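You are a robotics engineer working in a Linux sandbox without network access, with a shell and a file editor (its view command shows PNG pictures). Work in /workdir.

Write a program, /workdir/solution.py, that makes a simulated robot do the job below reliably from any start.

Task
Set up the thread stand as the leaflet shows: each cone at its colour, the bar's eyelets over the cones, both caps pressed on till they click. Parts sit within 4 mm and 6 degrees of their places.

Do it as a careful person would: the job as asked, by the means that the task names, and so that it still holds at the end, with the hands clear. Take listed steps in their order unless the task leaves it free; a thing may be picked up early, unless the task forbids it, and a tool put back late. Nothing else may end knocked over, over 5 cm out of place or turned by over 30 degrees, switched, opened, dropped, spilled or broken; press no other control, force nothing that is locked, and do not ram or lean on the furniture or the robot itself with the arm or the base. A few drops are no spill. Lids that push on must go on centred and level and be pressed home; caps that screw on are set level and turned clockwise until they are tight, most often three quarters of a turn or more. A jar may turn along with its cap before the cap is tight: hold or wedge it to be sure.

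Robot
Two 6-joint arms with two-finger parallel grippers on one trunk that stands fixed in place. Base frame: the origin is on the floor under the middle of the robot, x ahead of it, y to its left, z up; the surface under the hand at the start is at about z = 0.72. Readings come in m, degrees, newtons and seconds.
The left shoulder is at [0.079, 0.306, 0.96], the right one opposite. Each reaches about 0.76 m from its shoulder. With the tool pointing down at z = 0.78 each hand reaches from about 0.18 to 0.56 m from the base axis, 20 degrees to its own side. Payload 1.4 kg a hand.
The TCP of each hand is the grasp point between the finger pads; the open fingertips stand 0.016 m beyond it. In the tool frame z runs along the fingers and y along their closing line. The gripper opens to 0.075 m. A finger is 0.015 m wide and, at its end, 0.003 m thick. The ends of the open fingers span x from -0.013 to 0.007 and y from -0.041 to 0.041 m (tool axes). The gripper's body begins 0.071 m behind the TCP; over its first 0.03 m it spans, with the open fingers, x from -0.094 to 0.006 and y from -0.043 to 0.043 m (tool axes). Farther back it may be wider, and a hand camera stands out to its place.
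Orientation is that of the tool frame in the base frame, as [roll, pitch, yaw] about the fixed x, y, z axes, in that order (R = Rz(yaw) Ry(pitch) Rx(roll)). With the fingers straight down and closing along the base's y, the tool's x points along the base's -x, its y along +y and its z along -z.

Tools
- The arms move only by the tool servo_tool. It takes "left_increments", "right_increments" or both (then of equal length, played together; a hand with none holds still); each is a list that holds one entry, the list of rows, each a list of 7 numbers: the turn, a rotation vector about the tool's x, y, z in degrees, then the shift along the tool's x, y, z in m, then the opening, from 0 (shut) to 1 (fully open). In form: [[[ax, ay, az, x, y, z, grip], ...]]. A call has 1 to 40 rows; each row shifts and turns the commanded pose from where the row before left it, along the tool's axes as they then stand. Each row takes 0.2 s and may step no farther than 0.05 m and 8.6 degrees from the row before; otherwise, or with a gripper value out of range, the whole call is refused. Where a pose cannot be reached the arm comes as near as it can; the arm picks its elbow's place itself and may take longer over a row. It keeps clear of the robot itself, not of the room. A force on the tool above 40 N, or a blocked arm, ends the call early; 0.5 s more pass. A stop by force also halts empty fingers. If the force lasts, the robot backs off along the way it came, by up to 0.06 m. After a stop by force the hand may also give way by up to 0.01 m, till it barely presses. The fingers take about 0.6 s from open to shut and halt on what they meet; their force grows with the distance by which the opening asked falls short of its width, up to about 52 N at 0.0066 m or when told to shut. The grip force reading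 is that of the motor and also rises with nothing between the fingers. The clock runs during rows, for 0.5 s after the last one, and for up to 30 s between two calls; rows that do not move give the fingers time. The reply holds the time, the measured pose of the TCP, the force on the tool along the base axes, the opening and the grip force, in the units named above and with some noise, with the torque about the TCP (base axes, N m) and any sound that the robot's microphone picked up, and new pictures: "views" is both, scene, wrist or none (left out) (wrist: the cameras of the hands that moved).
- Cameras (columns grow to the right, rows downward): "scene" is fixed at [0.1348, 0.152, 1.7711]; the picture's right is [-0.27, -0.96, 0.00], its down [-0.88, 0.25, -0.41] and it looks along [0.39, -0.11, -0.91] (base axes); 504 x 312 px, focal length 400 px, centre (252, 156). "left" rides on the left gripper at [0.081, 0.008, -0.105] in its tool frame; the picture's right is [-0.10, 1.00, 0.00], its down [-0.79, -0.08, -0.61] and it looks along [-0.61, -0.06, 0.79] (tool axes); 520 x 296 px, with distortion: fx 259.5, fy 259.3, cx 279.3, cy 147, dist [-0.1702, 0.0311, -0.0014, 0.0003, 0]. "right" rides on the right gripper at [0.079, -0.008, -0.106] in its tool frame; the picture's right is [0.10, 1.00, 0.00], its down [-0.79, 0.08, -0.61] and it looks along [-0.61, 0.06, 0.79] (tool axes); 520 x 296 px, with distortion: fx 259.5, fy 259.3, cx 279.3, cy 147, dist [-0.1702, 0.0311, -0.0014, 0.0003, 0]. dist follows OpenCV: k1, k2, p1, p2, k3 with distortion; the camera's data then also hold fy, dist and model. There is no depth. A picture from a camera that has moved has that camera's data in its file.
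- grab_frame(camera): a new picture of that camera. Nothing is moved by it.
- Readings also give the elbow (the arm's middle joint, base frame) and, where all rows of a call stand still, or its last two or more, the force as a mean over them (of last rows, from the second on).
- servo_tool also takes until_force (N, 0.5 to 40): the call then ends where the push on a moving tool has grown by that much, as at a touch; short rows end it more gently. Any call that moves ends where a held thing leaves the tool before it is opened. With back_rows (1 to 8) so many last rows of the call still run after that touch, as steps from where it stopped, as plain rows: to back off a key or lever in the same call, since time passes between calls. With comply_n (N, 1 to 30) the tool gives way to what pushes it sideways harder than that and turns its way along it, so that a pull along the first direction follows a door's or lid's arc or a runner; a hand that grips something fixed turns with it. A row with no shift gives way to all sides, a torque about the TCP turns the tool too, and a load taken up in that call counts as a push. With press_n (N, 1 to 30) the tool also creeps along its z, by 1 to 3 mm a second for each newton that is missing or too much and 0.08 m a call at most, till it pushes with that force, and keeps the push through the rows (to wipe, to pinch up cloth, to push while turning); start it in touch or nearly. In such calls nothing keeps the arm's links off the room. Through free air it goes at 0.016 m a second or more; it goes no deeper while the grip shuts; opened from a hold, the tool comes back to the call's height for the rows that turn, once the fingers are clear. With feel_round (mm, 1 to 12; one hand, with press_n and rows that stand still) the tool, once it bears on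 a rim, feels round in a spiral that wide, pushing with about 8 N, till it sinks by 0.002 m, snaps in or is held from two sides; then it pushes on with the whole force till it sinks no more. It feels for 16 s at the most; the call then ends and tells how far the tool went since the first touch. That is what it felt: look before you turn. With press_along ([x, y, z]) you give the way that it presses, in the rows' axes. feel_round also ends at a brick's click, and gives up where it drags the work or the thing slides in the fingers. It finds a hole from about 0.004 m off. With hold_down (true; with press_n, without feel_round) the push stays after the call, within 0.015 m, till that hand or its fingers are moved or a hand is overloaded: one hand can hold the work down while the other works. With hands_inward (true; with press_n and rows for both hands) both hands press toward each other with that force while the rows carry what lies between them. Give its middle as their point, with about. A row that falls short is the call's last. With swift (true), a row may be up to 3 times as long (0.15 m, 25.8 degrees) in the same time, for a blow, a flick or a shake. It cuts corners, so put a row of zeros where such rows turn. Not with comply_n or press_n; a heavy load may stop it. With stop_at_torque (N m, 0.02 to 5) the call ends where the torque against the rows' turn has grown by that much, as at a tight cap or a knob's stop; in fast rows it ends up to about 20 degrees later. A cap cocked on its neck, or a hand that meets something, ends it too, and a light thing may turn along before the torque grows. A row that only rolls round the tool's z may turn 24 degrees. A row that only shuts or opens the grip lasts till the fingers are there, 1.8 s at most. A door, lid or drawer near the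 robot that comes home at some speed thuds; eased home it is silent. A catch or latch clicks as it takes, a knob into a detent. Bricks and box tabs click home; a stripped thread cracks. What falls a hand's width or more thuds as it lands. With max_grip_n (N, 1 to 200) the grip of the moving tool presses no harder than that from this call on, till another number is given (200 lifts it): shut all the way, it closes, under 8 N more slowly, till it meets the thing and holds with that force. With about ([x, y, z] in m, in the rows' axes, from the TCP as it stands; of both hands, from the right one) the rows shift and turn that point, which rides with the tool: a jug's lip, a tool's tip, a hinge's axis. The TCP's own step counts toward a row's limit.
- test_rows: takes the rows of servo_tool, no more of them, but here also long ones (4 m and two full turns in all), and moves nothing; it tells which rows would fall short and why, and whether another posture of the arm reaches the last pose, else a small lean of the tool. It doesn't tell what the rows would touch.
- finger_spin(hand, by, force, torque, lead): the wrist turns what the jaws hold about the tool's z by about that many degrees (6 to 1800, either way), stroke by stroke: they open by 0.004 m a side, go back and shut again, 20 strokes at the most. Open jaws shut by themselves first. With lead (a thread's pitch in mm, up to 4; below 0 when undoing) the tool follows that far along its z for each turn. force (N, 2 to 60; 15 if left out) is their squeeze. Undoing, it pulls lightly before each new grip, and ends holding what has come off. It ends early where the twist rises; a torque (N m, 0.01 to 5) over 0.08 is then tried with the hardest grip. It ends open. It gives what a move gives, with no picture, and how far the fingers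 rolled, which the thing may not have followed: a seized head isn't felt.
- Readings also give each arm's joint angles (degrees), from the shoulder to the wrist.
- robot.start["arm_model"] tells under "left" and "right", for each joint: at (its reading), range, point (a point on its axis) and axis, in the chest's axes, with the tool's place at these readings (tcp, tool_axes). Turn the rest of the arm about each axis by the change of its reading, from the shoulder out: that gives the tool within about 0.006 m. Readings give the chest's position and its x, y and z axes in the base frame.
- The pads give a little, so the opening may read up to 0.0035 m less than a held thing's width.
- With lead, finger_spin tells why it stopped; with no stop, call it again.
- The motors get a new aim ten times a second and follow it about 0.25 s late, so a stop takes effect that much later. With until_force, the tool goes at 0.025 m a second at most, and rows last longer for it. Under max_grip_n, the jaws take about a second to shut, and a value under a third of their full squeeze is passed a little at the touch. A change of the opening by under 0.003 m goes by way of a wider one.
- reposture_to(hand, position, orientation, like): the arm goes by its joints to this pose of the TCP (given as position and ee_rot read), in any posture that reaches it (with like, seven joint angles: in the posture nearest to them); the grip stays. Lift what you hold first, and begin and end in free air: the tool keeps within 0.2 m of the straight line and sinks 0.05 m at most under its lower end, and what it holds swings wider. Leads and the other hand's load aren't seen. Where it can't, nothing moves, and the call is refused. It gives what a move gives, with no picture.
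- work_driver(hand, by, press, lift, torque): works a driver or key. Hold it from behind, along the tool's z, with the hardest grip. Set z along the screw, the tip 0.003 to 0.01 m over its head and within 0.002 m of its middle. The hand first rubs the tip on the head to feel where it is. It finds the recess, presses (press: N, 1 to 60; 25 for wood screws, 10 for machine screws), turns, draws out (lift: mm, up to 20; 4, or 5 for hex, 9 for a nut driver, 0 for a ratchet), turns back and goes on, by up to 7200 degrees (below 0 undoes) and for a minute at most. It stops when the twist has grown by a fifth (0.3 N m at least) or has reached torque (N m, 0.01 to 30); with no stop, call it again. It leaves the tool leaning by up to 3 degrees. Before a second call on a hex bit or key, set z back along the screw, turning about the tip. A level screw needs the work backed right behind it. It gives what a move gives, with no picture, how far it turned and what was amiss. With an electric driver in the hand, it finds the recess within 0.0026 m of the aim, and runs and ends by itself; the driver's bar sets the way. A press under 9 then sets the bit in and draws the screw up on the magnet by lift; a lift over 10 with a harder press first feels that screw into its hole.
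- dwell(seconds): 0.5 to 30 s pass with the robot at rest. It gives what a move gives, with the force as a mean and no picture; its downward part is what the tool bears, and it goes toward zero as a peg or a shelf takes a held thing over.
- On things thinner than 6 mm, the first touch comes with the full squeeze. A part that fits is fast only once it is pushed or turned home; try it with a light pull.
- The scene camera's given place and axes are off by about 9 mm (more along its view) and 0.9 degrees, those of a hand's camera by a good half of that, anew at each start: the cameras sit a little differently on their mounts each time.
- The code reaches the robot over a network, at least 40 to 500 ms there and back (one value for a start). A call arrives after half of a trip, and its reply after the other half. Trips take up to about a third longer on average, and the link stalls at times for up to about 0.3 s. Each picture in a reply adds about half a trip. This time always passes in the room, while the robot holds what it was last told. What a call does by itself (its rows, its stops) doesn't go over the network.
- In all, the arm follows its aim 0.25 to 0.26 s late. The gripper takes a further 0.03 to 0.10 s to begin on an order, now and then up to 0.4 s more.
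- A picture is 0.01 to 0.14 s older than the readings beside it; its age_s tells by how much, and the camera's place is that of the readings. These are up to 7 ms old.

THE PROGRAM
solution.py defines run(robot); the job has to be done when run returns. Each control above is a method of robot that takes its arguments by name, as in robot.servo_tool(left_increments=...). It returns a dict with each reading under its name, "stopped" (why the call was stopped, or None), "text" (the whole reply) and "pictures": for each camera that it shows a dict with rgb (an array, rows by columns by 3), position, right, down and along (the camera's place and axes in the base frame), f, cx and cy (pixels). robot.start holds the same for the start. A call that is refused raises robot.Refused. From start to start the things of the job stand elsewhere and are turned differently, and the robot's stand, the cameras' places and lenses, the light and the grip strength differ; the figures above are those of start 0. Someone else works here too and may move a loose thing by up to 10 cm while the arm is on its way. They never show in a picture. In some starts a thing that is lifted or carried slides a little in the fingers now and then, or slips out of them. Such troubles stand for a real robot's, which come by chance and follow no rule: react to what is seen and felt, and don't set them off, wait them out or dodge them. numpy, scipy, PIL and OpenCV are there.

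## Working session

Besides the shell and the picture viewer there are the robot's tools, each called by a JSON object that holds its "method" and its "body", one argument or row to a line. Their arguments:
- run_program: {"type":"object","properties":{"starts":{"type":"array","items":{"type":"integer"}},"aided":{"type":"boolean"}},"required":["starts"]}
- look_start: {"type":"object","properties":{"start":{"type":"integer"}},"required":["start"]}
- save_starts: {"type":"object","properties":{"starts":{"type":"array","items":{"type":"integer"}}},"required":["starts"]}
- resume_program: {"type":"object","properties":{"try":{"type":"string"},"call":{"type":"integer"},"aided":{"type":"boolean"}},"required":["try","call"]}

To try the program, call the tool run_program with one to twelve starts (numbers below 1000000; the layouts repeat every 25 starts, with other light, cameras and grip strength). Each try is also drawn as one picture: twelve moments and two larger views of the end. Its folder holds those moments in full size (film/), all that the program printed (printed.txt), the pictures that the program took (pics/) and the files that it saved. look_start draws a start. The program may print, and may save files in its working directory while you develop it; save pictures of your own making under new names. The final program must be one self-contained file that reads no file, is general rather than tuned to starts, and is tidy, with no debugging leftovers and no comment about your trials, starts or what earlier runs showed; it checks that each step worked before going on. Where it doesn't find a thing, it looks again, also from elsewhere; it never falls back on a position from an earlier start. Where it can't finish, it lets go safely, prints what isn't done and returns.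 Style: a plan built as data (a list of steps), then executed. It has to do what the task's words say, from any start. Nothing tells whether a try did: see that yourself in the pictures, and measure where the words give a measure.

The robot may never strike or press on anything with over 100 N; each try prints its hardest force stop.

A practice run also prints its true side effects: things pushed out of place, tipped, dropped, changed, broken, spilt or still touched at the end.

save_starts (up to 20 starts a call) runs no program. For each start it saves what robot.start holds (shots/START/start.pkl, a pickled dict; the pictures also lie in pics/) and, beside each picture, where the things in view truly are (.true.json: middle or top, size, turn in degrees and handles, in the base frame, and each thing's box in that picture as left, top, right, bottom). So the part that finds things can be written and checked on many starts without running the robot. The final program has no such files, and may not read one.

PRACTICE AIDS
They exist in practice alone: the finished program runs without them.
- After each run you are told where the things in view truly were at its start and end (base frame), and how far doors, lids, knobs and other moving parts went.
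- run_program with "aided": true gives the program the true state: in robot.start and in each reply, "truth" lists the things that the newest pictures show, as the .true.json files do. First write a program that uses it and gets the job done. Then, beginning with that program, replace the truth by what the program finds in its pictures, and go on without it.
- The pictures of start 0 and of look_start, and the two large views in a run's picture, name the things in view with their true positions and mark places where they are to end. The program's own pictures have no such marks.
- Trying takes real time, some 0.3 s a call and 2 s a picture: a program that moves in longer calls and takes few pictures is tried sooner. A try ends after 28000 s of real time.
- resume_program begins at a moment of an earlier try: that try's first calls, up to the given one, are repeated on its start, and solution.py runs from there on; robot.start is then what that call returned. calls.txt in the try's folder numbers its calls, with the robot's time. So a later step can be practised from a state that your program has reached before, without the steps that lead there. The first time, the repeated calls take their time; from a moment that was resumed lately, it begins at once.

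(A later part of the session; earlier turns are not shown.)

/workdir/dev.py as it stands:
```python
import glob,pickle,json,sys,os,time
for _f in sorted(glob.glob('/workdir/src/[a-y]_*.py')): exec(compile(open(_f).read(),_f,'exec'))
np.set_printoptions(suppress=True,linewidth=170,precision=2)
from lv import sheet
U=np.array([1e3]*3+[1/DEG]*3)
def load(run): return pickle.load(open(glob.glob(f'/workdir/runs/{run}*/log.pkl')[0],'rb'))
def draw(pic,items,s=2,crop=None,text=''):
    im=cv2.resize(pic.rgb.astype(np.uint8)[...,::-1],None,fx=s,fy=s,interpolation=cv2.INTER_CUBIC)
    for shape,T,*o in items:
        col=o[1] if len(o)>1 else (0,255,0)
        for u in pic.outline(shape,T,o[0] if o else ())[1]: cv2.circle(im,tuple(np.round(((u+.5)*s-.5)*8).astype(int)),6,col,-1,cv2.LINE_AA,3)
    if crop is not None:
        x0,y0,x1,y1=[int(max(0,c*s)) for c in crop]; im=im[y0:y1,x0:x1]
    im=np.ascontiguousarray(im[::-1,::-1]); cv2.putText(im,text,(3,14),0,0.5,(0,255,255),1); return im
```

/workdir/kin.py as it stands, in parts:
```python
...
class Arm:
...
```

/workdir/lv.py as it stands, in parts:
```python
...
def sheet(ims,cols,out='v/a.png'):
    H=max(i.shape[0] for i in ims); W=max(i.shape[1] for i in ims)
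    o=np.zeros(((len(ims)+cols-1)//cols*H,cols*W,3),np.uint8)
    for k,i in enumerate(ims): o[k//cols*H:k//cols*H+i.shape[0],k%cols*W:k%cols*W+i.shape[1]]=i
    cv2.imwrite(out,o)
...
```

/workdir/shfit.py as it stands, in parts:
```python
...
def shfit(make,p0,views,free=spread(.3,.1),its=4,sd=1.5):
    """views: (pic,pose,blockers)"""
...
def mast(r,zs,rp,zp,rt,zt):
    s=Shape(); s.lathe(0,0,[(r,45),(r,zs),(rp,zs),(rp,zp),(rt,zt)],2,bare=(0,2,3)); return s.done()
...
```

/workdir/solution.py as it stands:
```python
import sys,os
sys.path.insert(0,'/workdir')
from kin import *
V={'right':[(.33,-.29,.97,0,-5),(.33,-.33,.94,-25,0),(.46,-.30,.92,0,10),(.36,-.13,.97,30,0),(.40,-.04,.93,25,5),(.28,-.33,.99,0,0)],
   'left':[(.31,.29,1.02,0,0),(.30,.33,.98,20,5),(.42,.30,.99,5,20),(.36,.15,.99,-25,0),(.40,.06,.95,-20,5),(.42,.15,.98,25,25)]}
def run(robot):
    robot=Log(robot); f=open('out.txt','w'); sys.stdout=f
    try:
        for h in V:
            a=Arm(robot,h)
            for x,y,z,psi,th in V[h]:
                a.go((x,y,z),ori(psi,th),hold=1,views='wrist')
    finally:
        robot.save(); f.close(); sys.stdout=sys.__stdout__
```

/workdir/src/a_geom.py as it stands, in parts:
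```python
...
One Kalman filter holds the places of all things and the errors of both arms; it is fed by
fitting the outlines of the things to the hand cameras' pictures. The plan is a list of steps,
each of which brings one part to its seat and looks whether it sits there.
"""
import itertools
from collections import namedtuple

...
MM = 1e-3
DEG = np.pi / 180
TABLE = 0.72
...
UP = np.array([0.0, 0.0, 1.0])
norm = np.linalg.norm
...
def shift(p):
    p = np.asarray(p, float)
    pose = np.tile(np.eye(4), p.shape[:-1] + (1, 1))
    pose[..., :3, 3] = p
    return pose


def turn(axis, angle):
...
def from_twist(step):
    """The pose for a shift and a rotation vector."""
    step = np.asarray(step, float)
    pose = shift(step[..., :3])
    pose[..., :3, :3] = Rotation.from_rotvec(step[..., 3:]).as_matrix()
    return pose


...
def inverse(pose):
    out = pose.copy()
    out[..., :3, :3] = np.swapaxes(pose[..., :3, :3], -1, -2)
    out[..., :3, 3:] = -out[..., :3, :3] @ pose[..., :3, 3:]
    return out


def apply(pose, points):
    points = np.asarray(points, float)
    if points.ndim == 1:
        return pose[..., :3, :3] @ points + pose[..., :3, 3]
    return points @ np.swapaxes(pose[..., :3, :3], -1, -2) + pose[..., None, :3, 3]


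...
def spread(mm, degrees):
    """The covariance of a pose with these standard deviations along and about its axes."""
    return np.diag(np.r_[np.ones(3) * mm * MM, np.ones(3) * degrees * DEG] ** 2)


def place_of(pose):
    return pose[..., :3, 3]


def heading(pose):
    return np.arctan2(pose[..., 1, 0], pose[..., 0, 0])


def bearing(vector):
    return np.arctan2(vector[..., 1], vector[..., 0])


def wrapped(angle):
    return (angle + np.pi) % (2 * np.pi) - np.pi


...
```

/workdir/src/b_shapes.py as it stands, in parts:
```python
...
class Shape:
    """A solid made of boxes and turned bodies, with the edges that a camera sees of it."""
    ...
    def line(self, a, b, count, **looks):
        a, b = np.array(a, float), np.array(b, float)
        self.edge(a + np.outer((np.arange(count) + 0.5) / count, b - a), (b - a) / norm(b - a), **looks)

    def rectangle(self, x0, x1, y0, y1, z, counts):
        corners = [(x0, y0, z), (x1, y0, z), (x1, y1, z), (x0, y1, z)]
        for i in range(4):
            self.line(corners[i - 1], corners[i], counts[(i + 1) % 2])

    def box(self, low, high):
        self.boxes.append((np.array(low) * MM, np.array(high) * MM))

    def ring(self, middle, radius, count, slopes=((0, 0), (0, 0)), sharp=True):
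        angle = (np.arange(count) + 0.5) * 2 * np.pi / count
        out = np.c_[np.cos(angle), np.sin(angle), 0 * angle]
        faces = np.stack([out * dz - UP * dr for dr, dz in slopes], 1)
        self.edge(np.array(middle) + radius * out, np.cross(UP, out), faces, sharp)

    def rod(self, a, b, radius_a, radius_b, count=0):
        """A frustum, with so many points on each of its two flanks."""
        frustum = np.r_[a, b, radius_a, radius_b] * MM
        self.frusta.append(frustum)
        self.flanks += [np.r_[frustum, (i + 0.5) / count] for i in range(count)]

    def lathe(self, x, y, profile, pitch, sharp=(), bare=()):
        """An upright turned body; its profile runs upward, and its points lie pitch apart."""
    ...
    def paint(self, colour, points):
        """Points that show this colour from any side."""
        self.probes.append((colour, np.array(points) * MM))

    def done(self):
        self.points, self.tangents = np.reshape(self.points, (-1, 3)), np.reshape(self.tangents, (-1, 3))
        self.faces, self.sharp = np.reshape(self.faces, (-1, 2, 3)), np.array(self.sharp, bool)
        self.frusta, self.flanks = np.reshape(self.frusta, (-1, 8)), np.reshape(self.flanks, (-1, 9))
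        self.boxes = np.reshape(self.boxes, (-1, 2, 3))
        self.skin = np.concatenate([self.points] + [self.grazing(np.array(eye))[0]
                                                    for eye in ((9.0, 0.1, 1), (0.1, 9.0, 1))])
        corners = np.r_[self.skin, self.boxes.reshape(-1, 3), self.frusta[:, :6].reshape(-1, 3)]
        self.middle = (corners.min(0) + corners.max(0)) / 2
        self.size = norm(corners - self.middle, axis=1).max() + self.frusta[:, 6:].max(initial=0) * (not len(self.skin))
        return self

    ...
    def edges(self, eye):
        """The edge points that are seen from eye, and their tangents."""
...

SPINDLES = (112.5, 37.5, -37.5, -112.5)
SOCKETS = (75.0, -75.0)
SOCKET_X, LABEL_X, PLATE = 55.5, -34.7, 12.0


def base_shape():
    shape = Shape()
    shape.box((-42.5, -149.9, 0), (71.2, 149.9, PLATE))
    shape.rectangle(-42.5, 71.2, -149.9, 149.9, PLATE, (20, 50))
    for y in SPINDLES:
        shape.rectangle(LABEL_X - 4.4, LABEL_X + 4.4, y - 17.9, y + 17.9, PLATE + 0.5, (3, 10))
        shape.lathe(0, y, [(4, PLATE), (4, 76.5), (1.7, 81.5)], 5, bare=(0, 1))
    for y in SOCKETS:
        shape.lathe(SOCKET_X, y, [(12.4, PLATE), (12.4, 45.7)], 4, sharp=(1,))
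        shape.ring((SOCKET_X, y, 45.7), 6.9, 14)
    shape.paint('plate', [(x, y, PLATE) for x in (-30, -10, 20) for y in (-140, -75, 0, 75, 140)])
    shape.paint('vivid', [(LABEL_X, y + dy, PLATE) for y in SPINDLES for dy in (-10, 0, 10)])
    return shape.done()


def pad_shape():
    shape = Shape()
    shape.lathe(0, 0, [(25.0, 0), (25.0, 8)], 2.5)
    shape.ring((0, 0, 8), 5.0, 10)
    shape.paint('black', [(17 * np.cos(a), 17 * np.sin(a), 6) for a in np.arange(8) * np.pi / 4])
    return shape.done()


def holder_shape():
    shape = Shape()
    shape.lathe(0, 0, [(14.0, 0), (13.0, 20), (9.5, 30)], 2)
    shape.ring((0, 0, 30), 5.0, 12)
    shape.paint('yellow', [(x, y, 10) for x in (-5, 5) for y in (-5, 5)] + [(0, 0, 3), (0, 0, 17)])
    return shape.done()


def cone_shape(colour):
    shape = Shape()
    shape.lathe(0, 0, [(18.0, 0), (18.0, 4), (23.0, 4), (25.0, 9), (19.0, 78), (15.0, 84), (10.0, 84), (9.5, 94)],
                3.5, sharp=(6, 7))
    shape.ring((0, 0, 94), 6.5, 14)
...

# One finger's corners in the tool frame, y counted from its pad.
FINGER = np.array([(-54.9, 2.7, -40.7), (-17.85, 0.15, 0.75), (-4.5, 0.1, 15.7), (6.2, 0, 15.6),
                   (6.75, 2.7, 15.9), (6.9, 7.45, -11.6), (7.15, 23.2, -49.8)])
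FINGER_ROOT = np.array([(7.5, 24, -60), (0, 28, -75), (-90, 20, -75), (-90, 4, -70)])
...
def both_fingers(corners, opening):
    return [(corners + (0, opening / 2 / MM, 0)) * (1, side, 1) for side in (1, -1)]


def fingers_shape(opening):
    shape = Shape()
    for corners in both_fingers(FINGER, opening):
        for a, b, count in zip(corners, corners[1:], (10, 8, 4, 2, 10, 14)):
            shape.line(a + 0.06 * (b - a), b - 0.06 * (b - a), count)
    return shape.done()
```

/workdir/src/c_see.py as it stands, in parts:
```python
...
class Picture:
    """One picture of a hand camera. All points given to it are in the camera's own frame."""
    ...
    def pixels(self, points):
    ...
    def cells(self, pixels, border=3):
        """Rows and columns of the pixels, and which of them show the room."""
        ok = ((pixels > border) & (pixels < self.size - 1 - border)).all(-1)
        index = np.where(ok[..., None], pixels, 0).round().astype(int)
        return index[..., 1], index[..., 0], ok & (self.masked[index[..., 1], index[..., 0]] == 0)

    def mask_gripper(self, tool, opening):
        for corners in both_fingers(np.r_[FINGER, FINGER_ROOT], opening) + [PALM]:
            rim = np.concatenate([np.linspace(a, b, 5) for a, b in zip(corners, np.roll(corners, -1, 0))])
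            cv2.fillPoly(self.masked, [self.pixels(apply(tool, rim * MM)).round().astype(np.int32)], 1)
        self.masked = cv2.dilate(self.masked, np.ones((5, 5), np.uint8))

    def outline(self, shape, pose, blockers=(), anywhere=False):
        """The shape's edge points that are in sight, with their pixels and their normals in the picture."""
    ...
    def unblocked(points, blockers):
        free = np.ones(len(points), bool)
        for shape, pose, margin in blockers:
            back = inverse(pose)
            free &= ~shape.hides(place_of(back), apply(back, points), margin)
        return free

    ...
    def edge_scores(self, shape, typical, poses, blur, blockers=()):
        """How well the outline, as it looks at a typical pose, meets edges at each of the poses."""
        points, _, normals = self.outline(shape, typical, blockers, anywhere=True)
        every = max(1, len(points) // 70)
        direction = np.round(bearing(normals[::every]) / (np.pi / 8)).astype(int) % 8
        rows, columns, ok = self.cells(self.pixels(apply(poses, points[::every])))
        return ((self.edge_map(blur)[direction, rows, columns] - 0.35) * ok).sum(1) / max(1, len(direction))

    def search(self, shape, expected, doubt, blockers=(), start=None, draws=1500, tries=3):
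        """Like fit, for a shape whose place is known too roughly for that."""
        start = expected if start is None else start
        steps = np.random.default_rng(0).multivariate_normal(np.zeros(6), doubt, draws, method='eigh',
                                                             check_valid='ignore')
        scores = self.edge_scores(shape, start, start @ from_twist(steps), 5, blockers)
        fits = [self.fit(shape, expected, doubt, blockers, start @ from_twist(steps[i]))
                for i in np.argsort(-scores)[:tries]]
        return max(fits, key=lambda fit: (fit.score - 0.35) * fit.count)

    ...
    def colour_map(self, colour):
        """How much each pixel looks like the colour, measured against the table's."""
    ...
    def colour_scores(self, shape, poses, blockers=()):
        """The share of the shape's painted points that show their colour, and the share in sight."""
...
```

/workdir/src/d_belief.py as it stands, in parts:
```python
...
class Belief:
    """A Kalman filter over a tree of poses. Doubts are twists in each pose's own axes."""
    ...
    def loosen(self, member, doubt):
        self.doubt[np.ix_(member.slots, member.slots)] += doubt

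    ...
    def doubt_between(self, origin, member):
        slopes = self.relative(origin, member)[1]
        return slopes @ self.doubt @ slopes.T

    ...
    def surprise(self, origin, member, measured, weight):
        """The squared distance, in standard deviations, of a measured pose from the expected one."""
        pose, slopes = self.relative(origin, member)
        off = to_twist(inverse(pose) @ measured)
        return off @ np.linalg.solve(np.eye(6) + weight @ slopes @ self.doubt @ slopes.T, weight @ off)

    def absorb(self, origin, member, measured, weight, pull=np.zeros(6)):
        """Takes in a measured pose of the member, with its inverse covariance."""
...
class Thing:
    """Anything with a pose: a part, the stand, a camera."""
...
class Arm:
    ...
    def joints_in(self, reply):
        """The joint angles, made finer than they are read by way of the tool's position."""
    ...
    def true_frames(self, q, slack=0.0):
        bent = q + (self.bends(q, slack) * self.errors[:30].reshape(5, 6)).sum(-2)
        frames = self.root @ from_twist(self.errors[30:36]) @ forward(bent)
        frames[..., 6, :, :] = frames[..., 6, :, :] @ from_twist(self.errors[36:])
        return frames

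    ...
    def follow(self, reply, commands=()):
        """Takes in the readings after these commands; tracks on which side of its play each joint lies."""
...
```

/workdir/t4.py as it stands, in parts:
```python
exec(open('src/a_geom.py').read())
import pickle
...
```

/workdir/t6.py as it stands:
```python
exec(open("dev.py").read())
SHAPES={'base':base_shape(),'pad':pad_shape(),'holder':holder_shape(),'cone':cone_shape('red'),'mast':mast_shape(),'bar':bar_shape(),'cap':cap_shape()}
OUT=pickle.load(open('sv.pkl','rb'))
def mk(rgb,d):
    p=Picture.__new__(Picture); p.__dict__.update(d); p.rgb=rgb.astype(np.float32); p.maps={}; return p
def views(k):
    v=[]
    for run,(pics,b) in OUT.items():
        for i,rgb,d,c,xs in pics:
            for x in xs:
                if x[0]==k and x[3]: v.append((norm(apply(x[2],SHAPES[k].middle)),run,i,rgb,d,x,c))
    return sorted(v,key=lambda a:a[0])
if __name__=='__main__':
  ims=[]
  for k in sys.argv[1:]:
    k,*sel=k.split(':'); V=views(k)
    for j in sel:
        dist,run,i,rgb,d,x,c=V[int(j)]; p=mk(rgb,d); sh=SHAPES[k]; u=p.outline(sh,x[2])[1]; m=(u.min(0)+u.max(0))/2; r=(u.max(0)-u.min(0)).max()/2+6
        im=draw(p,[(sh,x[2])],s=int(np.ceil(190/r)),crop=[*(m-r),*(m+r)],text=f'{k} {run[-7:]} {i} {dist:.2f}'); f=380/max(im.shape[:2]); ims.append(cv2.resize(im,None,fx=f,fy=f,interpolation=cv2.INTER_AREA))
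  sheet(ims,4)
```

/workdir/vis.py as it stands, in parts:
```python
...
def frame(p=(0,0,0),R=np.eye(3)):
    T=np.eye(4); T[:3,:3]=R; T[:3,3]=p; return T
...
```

```bash
cd /workdir
python - <<'EOF'
import re
s=open('src/b_shapes.py').read()
a=s.index('SPINDLES = '); b=s.index("# One finger's corners")
s=s[:a]+'''SPINDLES = (112.5, 37.5, -37.5, -112.5)
SOCKETS = (75.0, -75.0)
SOCKET_X, LABEL_X, PLATE = 55.6, -34.6, 12.0
THREADS = ('blue', 'brown', 'white', 'red')


def base_shape():
    shape = Shape()
    shape.box((-42.3, -149.9, 0), (71.2, 149.9, PLATE))
    shape.rectangle(-42.3, 71.2, -149.9, 149.9, PLATE, (20, 50))
    for y in SPINDLES:
        shape.rectangle(LABEL_X - 4.4, LABEL_X + 4.4, y - 17.9, y + 17.9, PLATE + 0.7, (3, 10))
        shape.lathe(0, y, [(4, PLATE), (4, 76.7), (1.7, 80.6)], 5, bare=(0, 1))
    for y in SOCKETS:
        shape.lathe(SOCKET_X, y, [(12.4, PLATE), (12.4, 45.8)], 4, sharp=(1,))
        shape.ring((SOCKET_X, y, 45.8), 6.85, 14)
    shape.paint('plate', [(x, y, PLATE) for x in (-30, -10, 20) for y in (-140, -75, 0, 75, 140)])
    shape.paint('vivid', [(LABEL_X, y + dy, PLATE) for y in SPINDLES for dy in (-10, 0, 10)])
    return shape.done()


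def pad_shape():
    shape = Shape()
    shape.lathe(0, 0, [(25.8, 0.3), (25.8, 7.3)], 2.5)
    shape.ring((0, 0, 7.3), 5.1, 10)
    shape.paint('black', [(17 * np.cos(a), 17 * np.sin(a), 4) for a in np.arange(8) * np.pi / 4])
    return shape.done()


def holder_shape():
    shape = Shape()
    shape.lathe(0, 0, [(13.5, 0), (12.85, 20.3), (9.9, 29.9)], 2, sharp=(2,))
    shape.ring((0, 0, 29.9), 4.0, 12)
    shape.paint('yellow', [(x, y, 12) for x in (-5, 5) for y in (-5, 5)] + [(0, 0, 6), (0, 0, 18)])
    return shape.done()


def cone_shape(colour):
    shape = Shape()
    shape.lathe(0, 0, [(18.2, 0), (19.5, 1), (25.4, 10.7), (18.1, 79.7), (15.4, 84.2), (9.55, 84.2), (9.1, 93.7)],
                3.5, sharp=(5, 6))
    shape.ring((0, 0, 93.7), 5.6, 14)
    shape.paint(colour, [(x, y, z) for x in (-8, 8) for y in (-8, 8) for z in (16, 36, 56)])
    return shape.done()


def mast_shape():
    shape = Shape()
    shape.lathe(0, 0, [(6.75, 0), (6.75, 164.3), (3.5, 164.3), (3.5, 183), (1.4, 185.5)], 3, bare=(2, 3))
    shape.paint('steel', [(0, 0, z) for z in range(60, 161, 20)])
    return shape.done()


def bar_shape():
    shape = Shape()
    shape.box((-11, -125, 0), (11, 125, 11.6))
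    shape.rectangle(-11, 11, -125, 125, 11.6, (5, 40))
    for x in (-11, 11):
        shape.line((x, -125, 0), (x, 125, 0), 30, faces=[(x, 0, 0), -UP], sharp=False)
    for y in SOCKETS:
        shape.ring((0, y, 11.6), 3.9, 14)
    for y in SPINDLES:
        shape.rod((-12, y, 6.1), (-48, y, 6.1), 1.3, 1.3, 7)
        shape.lathe(-56, y, [(6.15, 5.8), (6.15, 6.4)], 4)
    shape.paint('white', [(0, y, 8) for y in (-118, -95, -50, -25, 0, 25, 50, 95, 118)])
    return shape.done()


def cap_shape():
    shape = Shape()
    shape.lathe(0, 0, [(9.5, 0), (9.5, 12), (7.2, 17)], 1.6)
    shape.paint('black', [(x, y, 8) for x in (-3, 3) for y in (-3, 3)])
    return shape.done()


def boxes_shape(*boxes):
    shape = Shape()
    for low, high in boxes:
        shape.box(low, high)
    return shape.done()


CONES = tuple(colour + ' cone' for colour in THREADS)
SHAPES = {
    'base': base_shape(), 'pad': pad_shape(), 'holder': holder_shape(), 'mast': mast_shape(),
    'bar': bar_shape(), 'cap': cap_shape(),
    **{cone: cone_shape(colour) for cone, colour in zip(CONES, THREADS)},
    'rack': boxes_shape(((-26, -66, 0), (26, 66, 38))),
    'leaflet': boxes_shape(((0, -212, -260), (307, 212, 0))),
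    'walls': boxes_shape(((-600, -700, -100), (400, -520, 600)), ((295, -700, -100), (400, 700, 600)),
                         ((-250, 490, -100), (400, 700, 350))),
}
LEAFLET = shift((0.0875, 0, 0)) @ turn(Y, -60 * DEG)
TABLE_TOP = np.array([(-0.195, -0.505), (0.29, 0.41)])

# Brightness and hues against the table's: the middle and the half width.
COLOURS = {
    'plate': ((0.05, -0.15, -0.32), (0.3, 0.05, 0.08)),
    'black': ((-1.15, -0.15, -0.32), (0.35, 0.08, 0.12)),
    'yellow': ((-0.4, 0.06, 1.15), (0.5, 0.12, 0.5)),
    'blue': ((-0.5, -0.46, -0.9), (0.45, 0.16, 0.28)),
    'brown': ((-0.85, 0.16, 0.04), (0.4, 0.11, 0.17)),
    'white': ((0.2, -0.11, -0.24), (0.4, 0.05, 0.09)),
    'red': ((-0.7, 0.95, 0.15), (0.45, 0.35, 0.2)),
    'steel': ((0.0, -0.06, -0.17), (0.4, 0.09, 0.18)),
}

'''+s[b:]+'''
def hand_balls(opening):
    """Balls (x, y, z, radius) that fill the gripper and its camera, in the tool frame."""
    balls = []
    for corners in both_fingers(np.r_[FINGER, FINGER_ROOT], opening):
        for path in ((2, 1, 0, 10), (3, 4, 5, 6), (2, 5), (1, 6), (3, 1)):
            for a, b in zip(corners[list(path)], corners[list(path[1:])]):
                balls += [(*p, 0) for p in np.linspace(a, b, int(norm(b - a) / 11) + 2)]
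    balls += [(x, y, -85, 14) for x in (-80, -56, -32, -8) for y in (-32, 0, 32)]
    balls += [(-44, 0, -125, 38), (-44, 0, -166, 42), (80, 0, -106, CAMERA_RADIUS), (50, 0, -112, 8), (20, 0, -118, 8)]
    return np.unique(np.round(balls, 1), axis=0) * MM


CAMERA_RADIUS = 19

'''
s=s.replace("        self.size = norm(corners - self.middle, axis=1).max() + self.frusta[:, 6:].max(initial=0) * (not len(self.skin))\n","        self.size = norm(corners - self.middle, axis=1).max()\n")
open('src/b_shapes.py','w').write(s)
EOF
cat > src/e_scene.py <<'EOF'

# ---------------------------------------------------------------- the scene, kept up by looking

WANTED = {'pad': 4, 'holder': 4, **{cone: 1 for cone in CONES}, 'mast': 2, 'bar': 1, 'cap': 2}
FIXTURES = ('leaflet', 'walls', 'rack')
MODEL_DOUBT = spread(0.2, 0.08)
RACK_FLOOR = 4 * MM


def on_table(kind, mm):
    """The doubt about a thing that stands on the table, within so many mm."""
    if kind == 'mast':
        return spread(np.array([mm, mm, 0.5]), np.array([1, 1, 0]))
    return spread(np.array([mm, mm, 0.15]), np.array([0.1, 0.1, mm / 2.5 if kind == 'bar' else 0]))


class Scene:
    def __init__(self, start):
        self.belief = Belief()
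        self.arms = [Arm(side, start, self.belief) for side in ('right', 'left')]
        self.base = None
        self.things = []
        self.threads = np.zeros((len(SPINDLES), len(THREADS)))
        for arm in self.arms:
            self.find_fingers(arm, Picture(start['pictures'][arm.side]))

    def add(self, kind, parent, local, doubt):
        self.things.append(self.belief.add(Thing(kind, parent, local), doubt))
        return self.things[-1]

    def remove(self, thing):
        self.things.remove(thing)
        self.belief.remove(thing)

    def loose(self, kind):
        return [thing for thing in self.things if thing.kind == kind and thing.parent is None]

    def lacking(self):
        return [kind for kind, count in WANTED.items() if sum(thing.kind == kind for thing in self.things) < count]

    def other(self, arm):
        return self.arms[arm is self.arms[0]]

    def take(self, origin, member, fit, gate=25):
        """Feeds a fit to the filter unless it is too far from what is expected."""
        soften = np.linalg.inv(np.eye(6) + fit.weight @ MODEL_DOUBT)
        if self.belief.surprise(origin, member, fit.pose, soften @ fit.weight) > gate:
            return False
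        self.belief.absorb(origin, member, fit.pose, soften @ fit.weight, soften @ fit.pull)
        return True

    def find_fingers(self, arm, picture):
        """The fingers' outline tells where the camera sits on the hand."""
        doubt = self.belief.doubt_between(arm.camera, arm)
        fit = picture.search(fingers_shape(arm.opening), inverse(arm.camera.local), doubt, draws=4000, tries=6)
        arm.knows_camera = fit.score > 0.7 and self.take(arm.camera, arm, fit)

    def blockers(self, camera, shape=None, pose=None, without=None):
        """What may hide a shape at this pose in the camera's frame."""
        back, found = inverse(camera.pose), []
        for thing in self.things:
            if thing is not without:
                found.append((thing.shape, back @ thing.pose, 1.5 * MM))
        other = self.other(camera.parent)
        found.append((hand_shape(round(other.opening, 3)), back @ other.pose, 2 * MM))
        if shape is None:
            return found
        middle = apply(pose, shape.middle)

        def in_line(blocker, at, _):
            centre = apply(at, blocker.middle)
            share = np.clip(centre @ middle / (middle @ middle), 0, 1)
            return norm(centre - share * middle) < blocker.size + shape.size

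        return [blocker for blocker in found if in_line(*blocker)]

    def track(self, picture, camera, thing):
        """Fits one known thing. True if it is there, False if it isn't, None if the picture can't tell."""
        pose, doubt = inverse(camera.pose) @ thing.pose, self.belief.doubt_between(camera, thing)
        middle = apply(pose, thing.shape.middle)
        if middle[2] + thing.shape.size < 0.02 or norm(middle) > 0.62:
            return None
        blockers = self.blockers(camera, thing.shape, pose, thing)
        points, _, normals = picture.outline(thing.shape, pose, blockers)
        if len(points) < 14:
            return None
        slopes = picture.slopes(pose, points, normals)
        blur = np.sqrt(((slopes @ doubt) * slopes).sum(1).mean())
        share = len(points) / len(thing.shape.edges(place_of(inverse(pose)))[0])
        if blur > 2.5 and share < 0.3:
            return None
        if blur > 1.6:
            fit = picture.search(thing.shape, pose, doubt, blockers, draws=int(min(40000, 300 + 40 * blur ** 2)),
                                 tries=3 if blur < 8 else 10)
        else:
            fit = picture.fit(thing.shape, pose, doubt, blockers, slack=2.5 * blur)
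        self.note(thing, fit, blur, share)
        if fit.score > (0.55 if blur < 2.5 else 0.62) and fit.count >= 12 and self.take(camera, thing, fit):
            return True
        return False if share > 0.55 else None

    def note(self, *args):
        pass

    def see(self, arm, data, hunt=()):
        """Takes in one picture; looks for more things of the kinds to hunt. Returns track's verdicts."""
        picture, camera = Picture(data), arm.camera
        if not arm.knows_camera:
            self.find_fingers(arm, picture)
        picture.mask_gripper(inverse(camera.local), arm.opening)
        if self.base is None and not self.find_base(picture, camera):
            return {}
        known = [thing for thing in self.things if thing.kind not in FIXTURES]
        known.sort(key=lambda thing: (thing is not self.base, thing.parent is None))
        verdicts = {thing: self.track(picture, camera, thing) for thing in known}
        for thing, verdict in verdicts.items():
            if verdict:
                thing.sightings, thing.misses = thing.sightings + 1, 0
                self.belief.loosen(thing, spread(np.array([0.05, 0.05, 0.0]), 0) * (thing is not self.base))
            elif verdict is False and any(verdicts.values()):
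                thing.misses += 1
                if thing.parent is None and thing is not self.base and thing.misses > min(1, thing.sightings - 1):
                    self.remove(thing)
        if any(verdicts.values()) and self.find_tint(picture, camera, self.base.pose):
            if verdicts[self.base]:
                self.read_labels(picture, camera)
            for kind in WANTED:
                if kind in hunt or kind in self.lacking():
                    verdicts.update(dict.fromkeys(self.find(picture, camera, kind), True))
            self.place_rack()
        return verdicts

    def find_tint(self, picture, camera, base):
        """The table's colour in this picture, against which other colours are told."""
        grid = np.mgrid[-0.17:0.27:0.015, -0.47:0.38:0.015, 0:1].reshape(3, -1).T
        grid = grid[(grid[:, 0] < -0.06) | (np.abs(grid[:, 1]) > 0.23)]
        rows, columns, ok = picture.cells(picture.pixels(apply(inverse(camera.pose) @ base, grid)))
        features = picture.features()[rows[ok], columns[ok]]
        features = features[features[:, 2] > np.percentile(features[:, 2], 70) - 0.12] if len(features) else features
        if len(features) >= 20:
            picture.tint = np.median(features, 0)
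        return picture.tint is not None

    def find_base(self, picture, camera):
        guess = shift((0.5, 0.02, TABLE))
        if not self.find_tint(picture, camera, guess):
            return False
        base = self.add('base', None, guess, spread(np.array([55, 55, 0.05]), np.array([0.02, 0.02, 3])))
        expected, doubt = inverse(camera.pose) @ guess, self.belief.doubt_between(camera, base)
        steps = np.random.default_rng(1).multivariate_normal(np.zeros(6), doubt, 60000, method='eigh')
        poses = expected @ from_twist(steps)
        colour, share = picture.colour_scores(base.shape, poses)
        poses = poses[np.argsort(-colour * (share > 0.4))[:1500]]
        order = np.argsort(-picture.edge_scores(base.shape, poses[0], poses, 9))
        fits = [picture.search(base.shape, expected, doubt, start=pose, within=doubt / 80, tries=2)
                for pose in poses[order[:8]]]
        fit = max(fits, key=lambda fit: (fit.score - 0.35) * fit.count)
        if fit.score < 0.66 or fit.count < 150 or not self.take(camera, base, fit):
            self.remove(base)
            return False
        self.base = base
        self.add('leaflet', base, LEAFLET, spread(0, 0))
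        self.add('walls', base, np.eye(4), spread(0, 0))
        return True

    def read_labels(self, picture, camera):
        """Gathers votes on which colour each spindle's label has."""
        points = apply(inverse(camera.pose) @ self.base.pose, self.base.shape.probes[1][1])
        rows, columns, ok = picture.cells(picture.pixels(points))
        ok &= picture.unblocked(points, self.blockers(camera, without=self.base))
        for i, colour in enumerate(THREADS):
            self.threads[:, i] += (picture.colour_map(colour)[rows, columns] * ok).reshape(len(SPINDLES), -1).sum(1)

    def label_cones(self):
        """The cone that belongs on each spindle."""
        order = max(itertools.permutations(range(len(THREADS))),
                    key=lambda order: self.threads[range(len(order)), order].sum())
        return [CONES[i] for i in order]

    def free_spots(self, step, rim, gap):
        """Places on the table, this far inside its rim and this far from all things."""
        low, high = TABLE_TOP[0] + rim, TABLE_TOP[1] - rim
        spots = apply(self.base.pose, np.mgrid[low[0]:high[0]:step, low[1]:high[1]:step, 0:1].reshape(3, -1).T)
        return spots[self.distance(spots + 5 * MM * UP, [t for t in self.things if t.kind == 'rack']) > gap]

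    def find(self, picture, camera, kind):
        """Looks over the table for things of this kind that aren't known yet."""
        shape, back, found = SHAPES[kind], inverse(camera.pose), []
        spots = self.free_spots(5 * MM, 0, 6 * MM) + RACK_FLOOR * UP * (kind == 'mast')
        spots = spots[norm(spots - place_of(camera.pose), axis=1) < 0.58]
        poses = shift(spots) @ turn(Z, bearing(spots - place_of(camera.pose)))
        if kind == 'bar':
            colour, points = shape.probes[0]
            rows, columns, ok = picture.cells(picture.pixels(apply(back @ poses, points.mean(0))))
            poses = poses[picture.colour_map(colour)[rows, columns] * ok > 0.5]
            poses = (shift(place_of(poses))[:, None] @ turn(Z, np.arange(0, 360, 4) * DEG)).reshape(-1, 4, 4)
        colour, share = picture.colour_scores(shape, back @ poses)
        poses = poses[(colour > 0.65) & (share > 0.5)]
        colour, share = picture.colour_scores(shape, back @ poses, self.blockers(camera))
        poses = poses[(colour > 0.65) & (share > 0.5)]
        scores = np.zeros(len(poses))
        tiles = np.c_[place_of(poses)[:, :2] // 0.08, heading(poses) // (20 * DEG) * (kind == 'bar')]
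        for tile in np.unique(tiles, axis=0):
            inside = np.flatnonzero((tiles == tile).all(1))
            scores[inside] = picture.edge_scores(shape, back @ poses[inside[len(inside) // 2]], back @ poses[inside], 5)
        for _ in range(WANTED[kind] + 3):
            if not len(scores) or scores.max() < 0.12:
                break
            pose = poses[scores.argmax()]
            thing = self.confirm(picture, camera, kind, pose)
            found += [thing] if thing else []
            near = norm(place_of(poses) - place_of(pose), axis=1) < (0.03 if thing else 0.012)
            if kind == 'bar':
                near = bool(thing) | (near & (np.abs(wrapped(heading(poses) - heading(pose))) < 10 * DEG))
            scores[near] = -1
        return found

    def confirm(self, picture, camera, kind, pose):
        """Adds a thing near this pose if its outline and its colour are both there."""
        thing = self.add(kind, None, pose, on_table(kind, 6))
        expected = inverse(camera.pose) @ pose
        blockers = self.blockers(camera, thing.shape, expected, thing)
        fit = picture.search(thing.shape, expected, self.belief.doubt_between(camera, thing), blockers, draws=400)
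        colour, share = picture.colour_scores(thing.shape, fit.pose, blockers)
        whole = len(thing.shape.edges(place_of(inverse(fit.pose)))[0])
        self.note(thing, fit, -colour, fit.count / whole)
        apart = self.distance(apply(camera.pose @ fit.pose, thing.shape.probes[0][1]),
                              [t for t in self.things if t is thing or t.kind == 'rack']).min() > 0
        if fit.score > 0.68 and fit.count > 0.55 * whole and colour > 0.65 and apart and self.take(camera, thing, fit):
            thing.sightings = 1
            return thing
        self.remove(thing)
        return None

    def place_rack(self):
        """The block that holds the masts lies under the two of them."""
        masts = sorted(self.loose('mast'), key=lambda mast: -mast.sightings)[:2]
        if len(masts) == 2 and abs(norm(place_of(masts[0].pose) - place_of(masts[1].pose)) - 0.072) < 0.01:
            a, b = (place_of(mast.pose) for mast in masts)
            rack = (self.loose('rack') or [self.add('rack', None, np.eye(4), spread(0, 0))])[0]
            rack.local = shift((*(a + b)[:2] / 2, TABLE)) @ turn(Z, bearing(b - a) + np.pi / 2)

    def distance(self, points, ignore=(), within=0.06):
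        """How far each point lies from all things; no more than within is told."""
        flat = points.reshape(-1, 3)
        least = np.full(len(flat), within)
        for thing in self.things:
            if thing not in ignore and not isinstance(thing.parent, Arm):
                local = apply(inverse(thing.pose), flat)
                near = ((local > thing.shape.low - within) & (local < thing.shape.high + within)).all(1)
                if near.any():
                    least[near] = np.minimum(least[near], thing.shape.distance(local[near]))
        return least.reshape(points.shape[:-1])

    def clearance(self, arm, q, opening, ignore=(), load=None):
        """The least gap between the room and the arm at these joints, with the load's points in its hand."""
        frames = arm.true_frames(q)
        balls, radii = arm_balls(frames, opening)
        gaps = np.minimum(self.distance(balls, ignore) - radii, np.where(radii > 0, balls[..., 2] - radii - TABLE + 2 * MM, 1))
        other = self.other(arm)
        others, other_radii = arm_balls(other.frames, other.opening)
        big, other_big = radii > 0.012, other_radii > 0.012
        apart = norm(balls[:, big, None] - others[other_big], axis=3) - radii[big, None] - other_radii[other_big]
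        least = np.minimum(gaps.min(1), apart.min((1, 2)) - 0.02)
        if load is not None:
            least = np.minimum(least, self.distance(apply(frames[:, 6], load), ignore).min(1))
        return least


def arm_balls(frames, opening):
    """Middles and radii of balls that fill the hand and the forearm."""
    hand = hand_balls(round(opening, 3))
    elbow, wrist = frames[..., 2:3, :3, 3], frames[..., 3:4, :3, 3]
    forearm = wrist + (elbow - wrist) * np.linspace(0, 1, 5)[:, None]
    return np.concatenate([apply(frames[..., 6, :, :], hand[:, :3]), forearm], -2), np.r_[hand[:, 3], [0.04] * 5]

EOF
python - <<'EOF'
s=open('src/b_shapes.py').read()
s=s.replace("        self.middle = (corners.min(0) + corners.max(0)) / 2\n","        self.low, self.high = corners.min(0), corners.max(0)\n        self.middle = (self.low + self.high) / 2\n")
s=s.replace("def hand_balls(","@functools.cache\ndef hand_balls(")
s=s.replace("CAMERA_RADIUS = 19\n",'''@functools.cache
def hand_shape(opening):
    """The gripper as it hides things from the other hand's camera."""
    half = opening / 2 / MM
    return boxes_shape(((-18, -half - 8, -12), (7, half + 8, 16)), ((-55, -half - 20, -42), (7, half + 20, -12)),
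                       ((-94, -half - 28, -200), (7, half + 28, -42)), ((7, -20, -125), (98, 20, -88)))


CAMERA_RADIUS = 19
''')
open('src/b_shapes.py','w').write(s)
s=open('src/a_geom.py').read().replace("import itertools\n","import functools\nimport itertools\n"); open('src/a_geom.py','w').write(s)
s=open('src/c_see.py').read()
s=s.replace("start=None, draws=1500, tries=3):","start=None, within=None, draws=1500, tries=3):").replace("""multivariate_normal(np.zeros(6), doubt, draws, method='eigh',
                                                             check_valid='ignore')""","""multivariate_normal(np.zeros(6), doubt if within is None else within,
                                                             draws, method='eigh', check_valid='ignore')""")
open('src/c_see.py','w').write(s)
EOF
cat > t10.py <<'EOF'
exec(open("dev.py").read())
NAME={'cone pad':'pad','cone holder':'holder','thread cone':'cone','mast':'mast','guide bar':'bar','mast cap':'cap'}
N=[]
Scene.note=lambda s,t,f,b,sh: N.append((t.kind,round(f.score,2),f.count,round(float(b),2),round(sh,2),(place_of(t.pose)[:2]*1000).round()))
for run in sys.argv[1:] or ['008_start0']+['009_start%d'%s for s in (4,7,8,9,13,19)]:
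    L=load(run); S=Scene(L[0][2]); A={a.side:a for a in S.arms}; tr={}; t0=time.time(); rep=''
    for _,_,r in L:
        for t in r.get('truth',[]): tr[t['name'],tuple(t['centre'])]=t
    for i in [4,5,3,1,2,6,10,11,9,7,8,12]:
        r=L[i][2]; h=list(r['pictures'])[0]; a=A[h]; a.q=a.joints_in(L[i-1][2]); a.follow(r); N.clear()
        v=S.see(a,r['pictures'][h],hunt=WANTED); rep+=f' {i}:{sum(x is True for x in v.values())}/{sum(x is False for x in v.values())}'
        if sys.argv[1:]: print(i,[n for n in N if n[3]<0 or n[1]<.62])
    print(run,'%.0fs'%(time.time()-t0),rep,S.lacking(),S.label_cones()==list(CONES))
    out=[]
    for t in S.things:
        if t.kind in FIXTURES or t is S.base: continue
        c=[x for x in tr.values() if NAME.get(x['name'])==t.kind.split()[-1]]; p=apply(t.pose,(-.0255*(t.kind=='bar'),0,0))
        e=min([norm(p[:2]-x['centre'][:2]) for x in c])*1000; out.append(f'{t.kind[:3]}{t.sightings}:{e:.0f}')
    print('   ',*out)
EOF
python t10.py
```

```text
008_start0 19s  4:10/0 5:10/0 3:8/0 1:11/0 2:12/1 6:12/0 10:11/0 11:10/1 9:5/0 7:9/1 8:8/0 12:8/0 [] True
    pad7:7 pad5:7 hol8:7 hol8:6 hol7:6 hol4:6 whi6:11 bar10:9 cap6:7 bro4:11 pad4:6 pad3:5 cap5:6 blu6:11 red5:12 mas1:24 mas5:13 mas4:12 mas1:32
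009_start4 18s  4:10/0 5:9/0 3:9/0 1:12/0 2:10/0 6:11/0 10:12/0 11:11/0 9:6/1 7:8/0 8:8/0 12:6/0 [] True
    pad5:3 pad6:4 hol5:3 hol7:3 hol7:4 whi5:7 bar10:5 cap7:4 cap5:2 bro7:6 pad4:3 pad5:3 hol4:4 blu6:6 red5:6 mas1:21 mas6:5 mas3:3 mas1:17
009_start7 16s  4:11/0 5:10/0 3:11/0 1:11/0 2:9/0 6:11/0 10:11/0 11:16/1 9:8/2 7:7/0 8:6/0 12:10/0 [] True
    pad8:8 pad6:8 pad7:8 pad7:8 hol6:7 hol3:9 hol5:7 bar11:8 cap8:8 cap6:8 hol5:8 blu6:9 whi6:8 red6:8 mas1:24 mas4:7 mas3:9 mas3:14 bro2:10 mas1:19 mas1:46 mas1:34
009_start8 17s  4:7/0 5:7/0 3:6/0 1:10/0 2:9/0 6:10/0 10:7/0 11:12/0 9:5/1 7:8/0 8:5/0 12:7/1 ['pad'] True
    pad8:3 pad3:5 hol5:4 hol7:3 bar8:4 cap7:2 pad3:1 hol4:1 hol4:0 cap4:1 blu6:9 bro3:8 mas2:11 mas4:12 mas4:9 mas2:21 whi2:8 red2:9 mas1:17 mas1:29
009_start9 18s  4:7/0 5:10/0 3:11/0 1:8/0 2:9/0 6:8/0 10:9/0 11:13/0 9:11/2 7:8/0 8:9/0 12:10/1 [] True
    pad6:14 pad4:15 pad8:13 hol7:14 hol6:14 cap5:192 pad7:14 blu6:14 whi7:14 bar10:15 hol1:14 hol4:14 cap4:14 red6:14 mas6:11 bro4:15 mas2:12 mas1:33 mas3:60 mas1:23 mas1:51
009_start13 17s  4:9/0 5:11/0 3:11/0 1:10/0 2:10/0 6:9/0 10:10/0 11:12/0 9:11/1 7:8/0 8:8/0 12:10/1 [] True
    pad5:15 pad8:14 pad6:14 hol6:14 hol7:14 hol7:14 bar11:13 cap7:188 pad6:14 hol4:15 bro6:13 whi7:13 cap4:14 blu6:13 red5:12 mas1:21 mas3:10 mas3:32 mas1:23 mas3:9 mas1:36
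009_start19 16s  4:7/0 5:7/0 3:11/0 1:10/0 2:10/0 6:7/0 10:8/0 11:15/0 9:9/1 7:8/0 8:6/0 12:8/1 [] True
    pad7:11 pad8:12 pad4:11 hol6:12 bar10:13 cap8:11 pad1:13 hol3:10 hol5:10 cap5:11 hol3:9 bro6:16 whi6:15 red5:16 mas6:16 blu5:15 mas3:17 mas2:25 mas1:35
```

```bash
cd /workdir && cat > t11.py <<'EOF'
exec(open("shfit.py").read()); __name__='x'; exec(open("t6.py").read())
def rack(w,l,h,hole=8):
    s=Shape(); s.box((-w,-l,0),(w,l,h)); s.rectangle(-w,w,-l,l,h,(8,24))
    for a in (-1,1):
        s.line((a*w,-l,0),(a*w,l,0),24,faces=[(a,0,0),-UP],sharp=False); s.line((-w,a*l,0),(w,a*l,0),8,faces=[(0,a,0),-UP],sharp=False)
        for b in (-1,1): s.line((a*w,b*l,0),(a*w,b*l,h),7,faces=[(a,0,0),(0,b,0)])
    return s.done()
V=[]
for run,(pics,b) in OUT.items():
    M={}
    for i,rgb,d,c,xs in pics:
        for x in xs:
            if x[0]=='mast': M[x[1]]=place_of(c@x[2])
    a,b=M.values(); T=shift((*(a+b)[:2]/2,TABLE))@turn(Z,bearing(b-a)+np.pi/2)
    for i,rgb,d,c,xs in pics:
        p=mk(rgb,d); bl=[(SHAPES['red cone' if x[0]=='cone' else x[0]],x[2],2*MM) for x in xs if x[0] in('cone','mast')]
        if len(p.outline(rack(22,60,36),inverse(c)@T,bl)[0])>70 and norm(place_of(inverse(c)@T))<.42: V.append((p,inverse(c)@T,bl))
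best=max(itertools.product((18,20,22,24,26),(52,55,58,61,64,67),(28,31,34,37,40)),key=lambda g:(lambda s:sum(p.edge_scores(s,T,T[None],2,bl)[0] for p,T,bl in V))(rack(*g)))
print(best); g=shfit(rack,best,V,free=spread(np.array([1,1,.2]),np.array([.1,.1,.7])))
ims=[]
for p,T,bl in V[::3][:6]:
    u=p.outline(rack(*g),T)[1]; m=(u.min(0)+u.max(0))/2; ims.append(draw(p,[(rack(*g),T,bl)],s=3,crop=[*(m-(75,50)),*(m+(75,50))]))
sheet(ims,3)
EOF
python t11.py
```

```text
Traceback (most recent call last):
  File "/workdir/t11.py", line 16, in <module>
    p=mk(rgb,d); bl=[(SHAPES['red cone' if x[0]=='cone' else x[0]],x[2],2*MM) for x in xs if x[0] in('cone','mast')]
                      ~~~~~~^^^^^^^^^^^^^^^^^^^^^^^^^^^^^^^^^^^^^^
KeyError: 'red cone'
```

View /workdir/v/a.png

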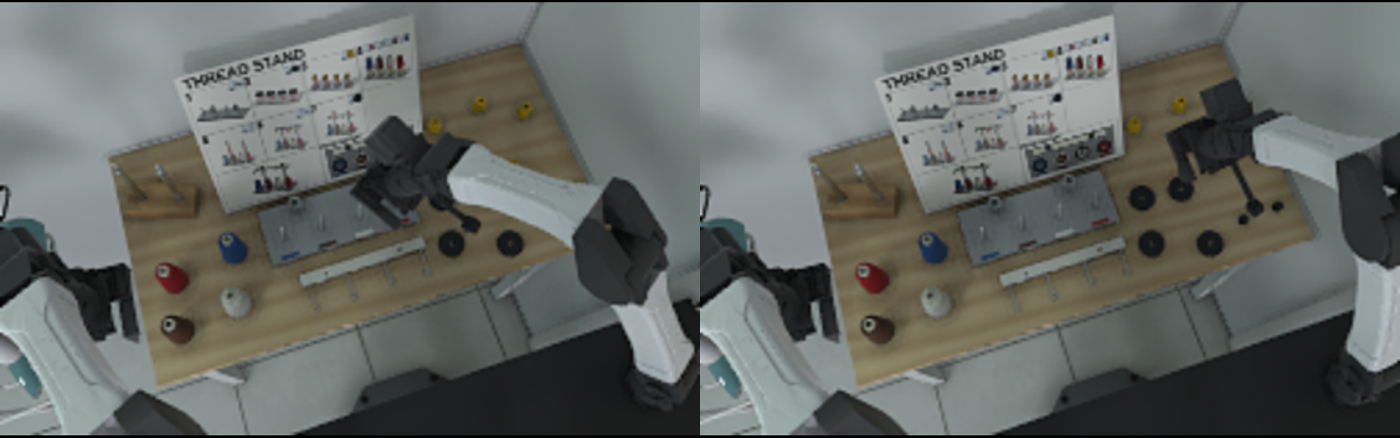

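```bash
cd /workdir && sed -i "s/SHAPES\['red cone' if x\[0\]=='cone' else x\[0\]\]/SHAPES[x[0]]/" t11.py && python t11.py
```

```text
(26, 64, 37)
rack 1 [0.33 0.75] {'w': '29.72(0.27)', 'l': '65.22(0.23)', 'h': '35.70(0.26)'}
```

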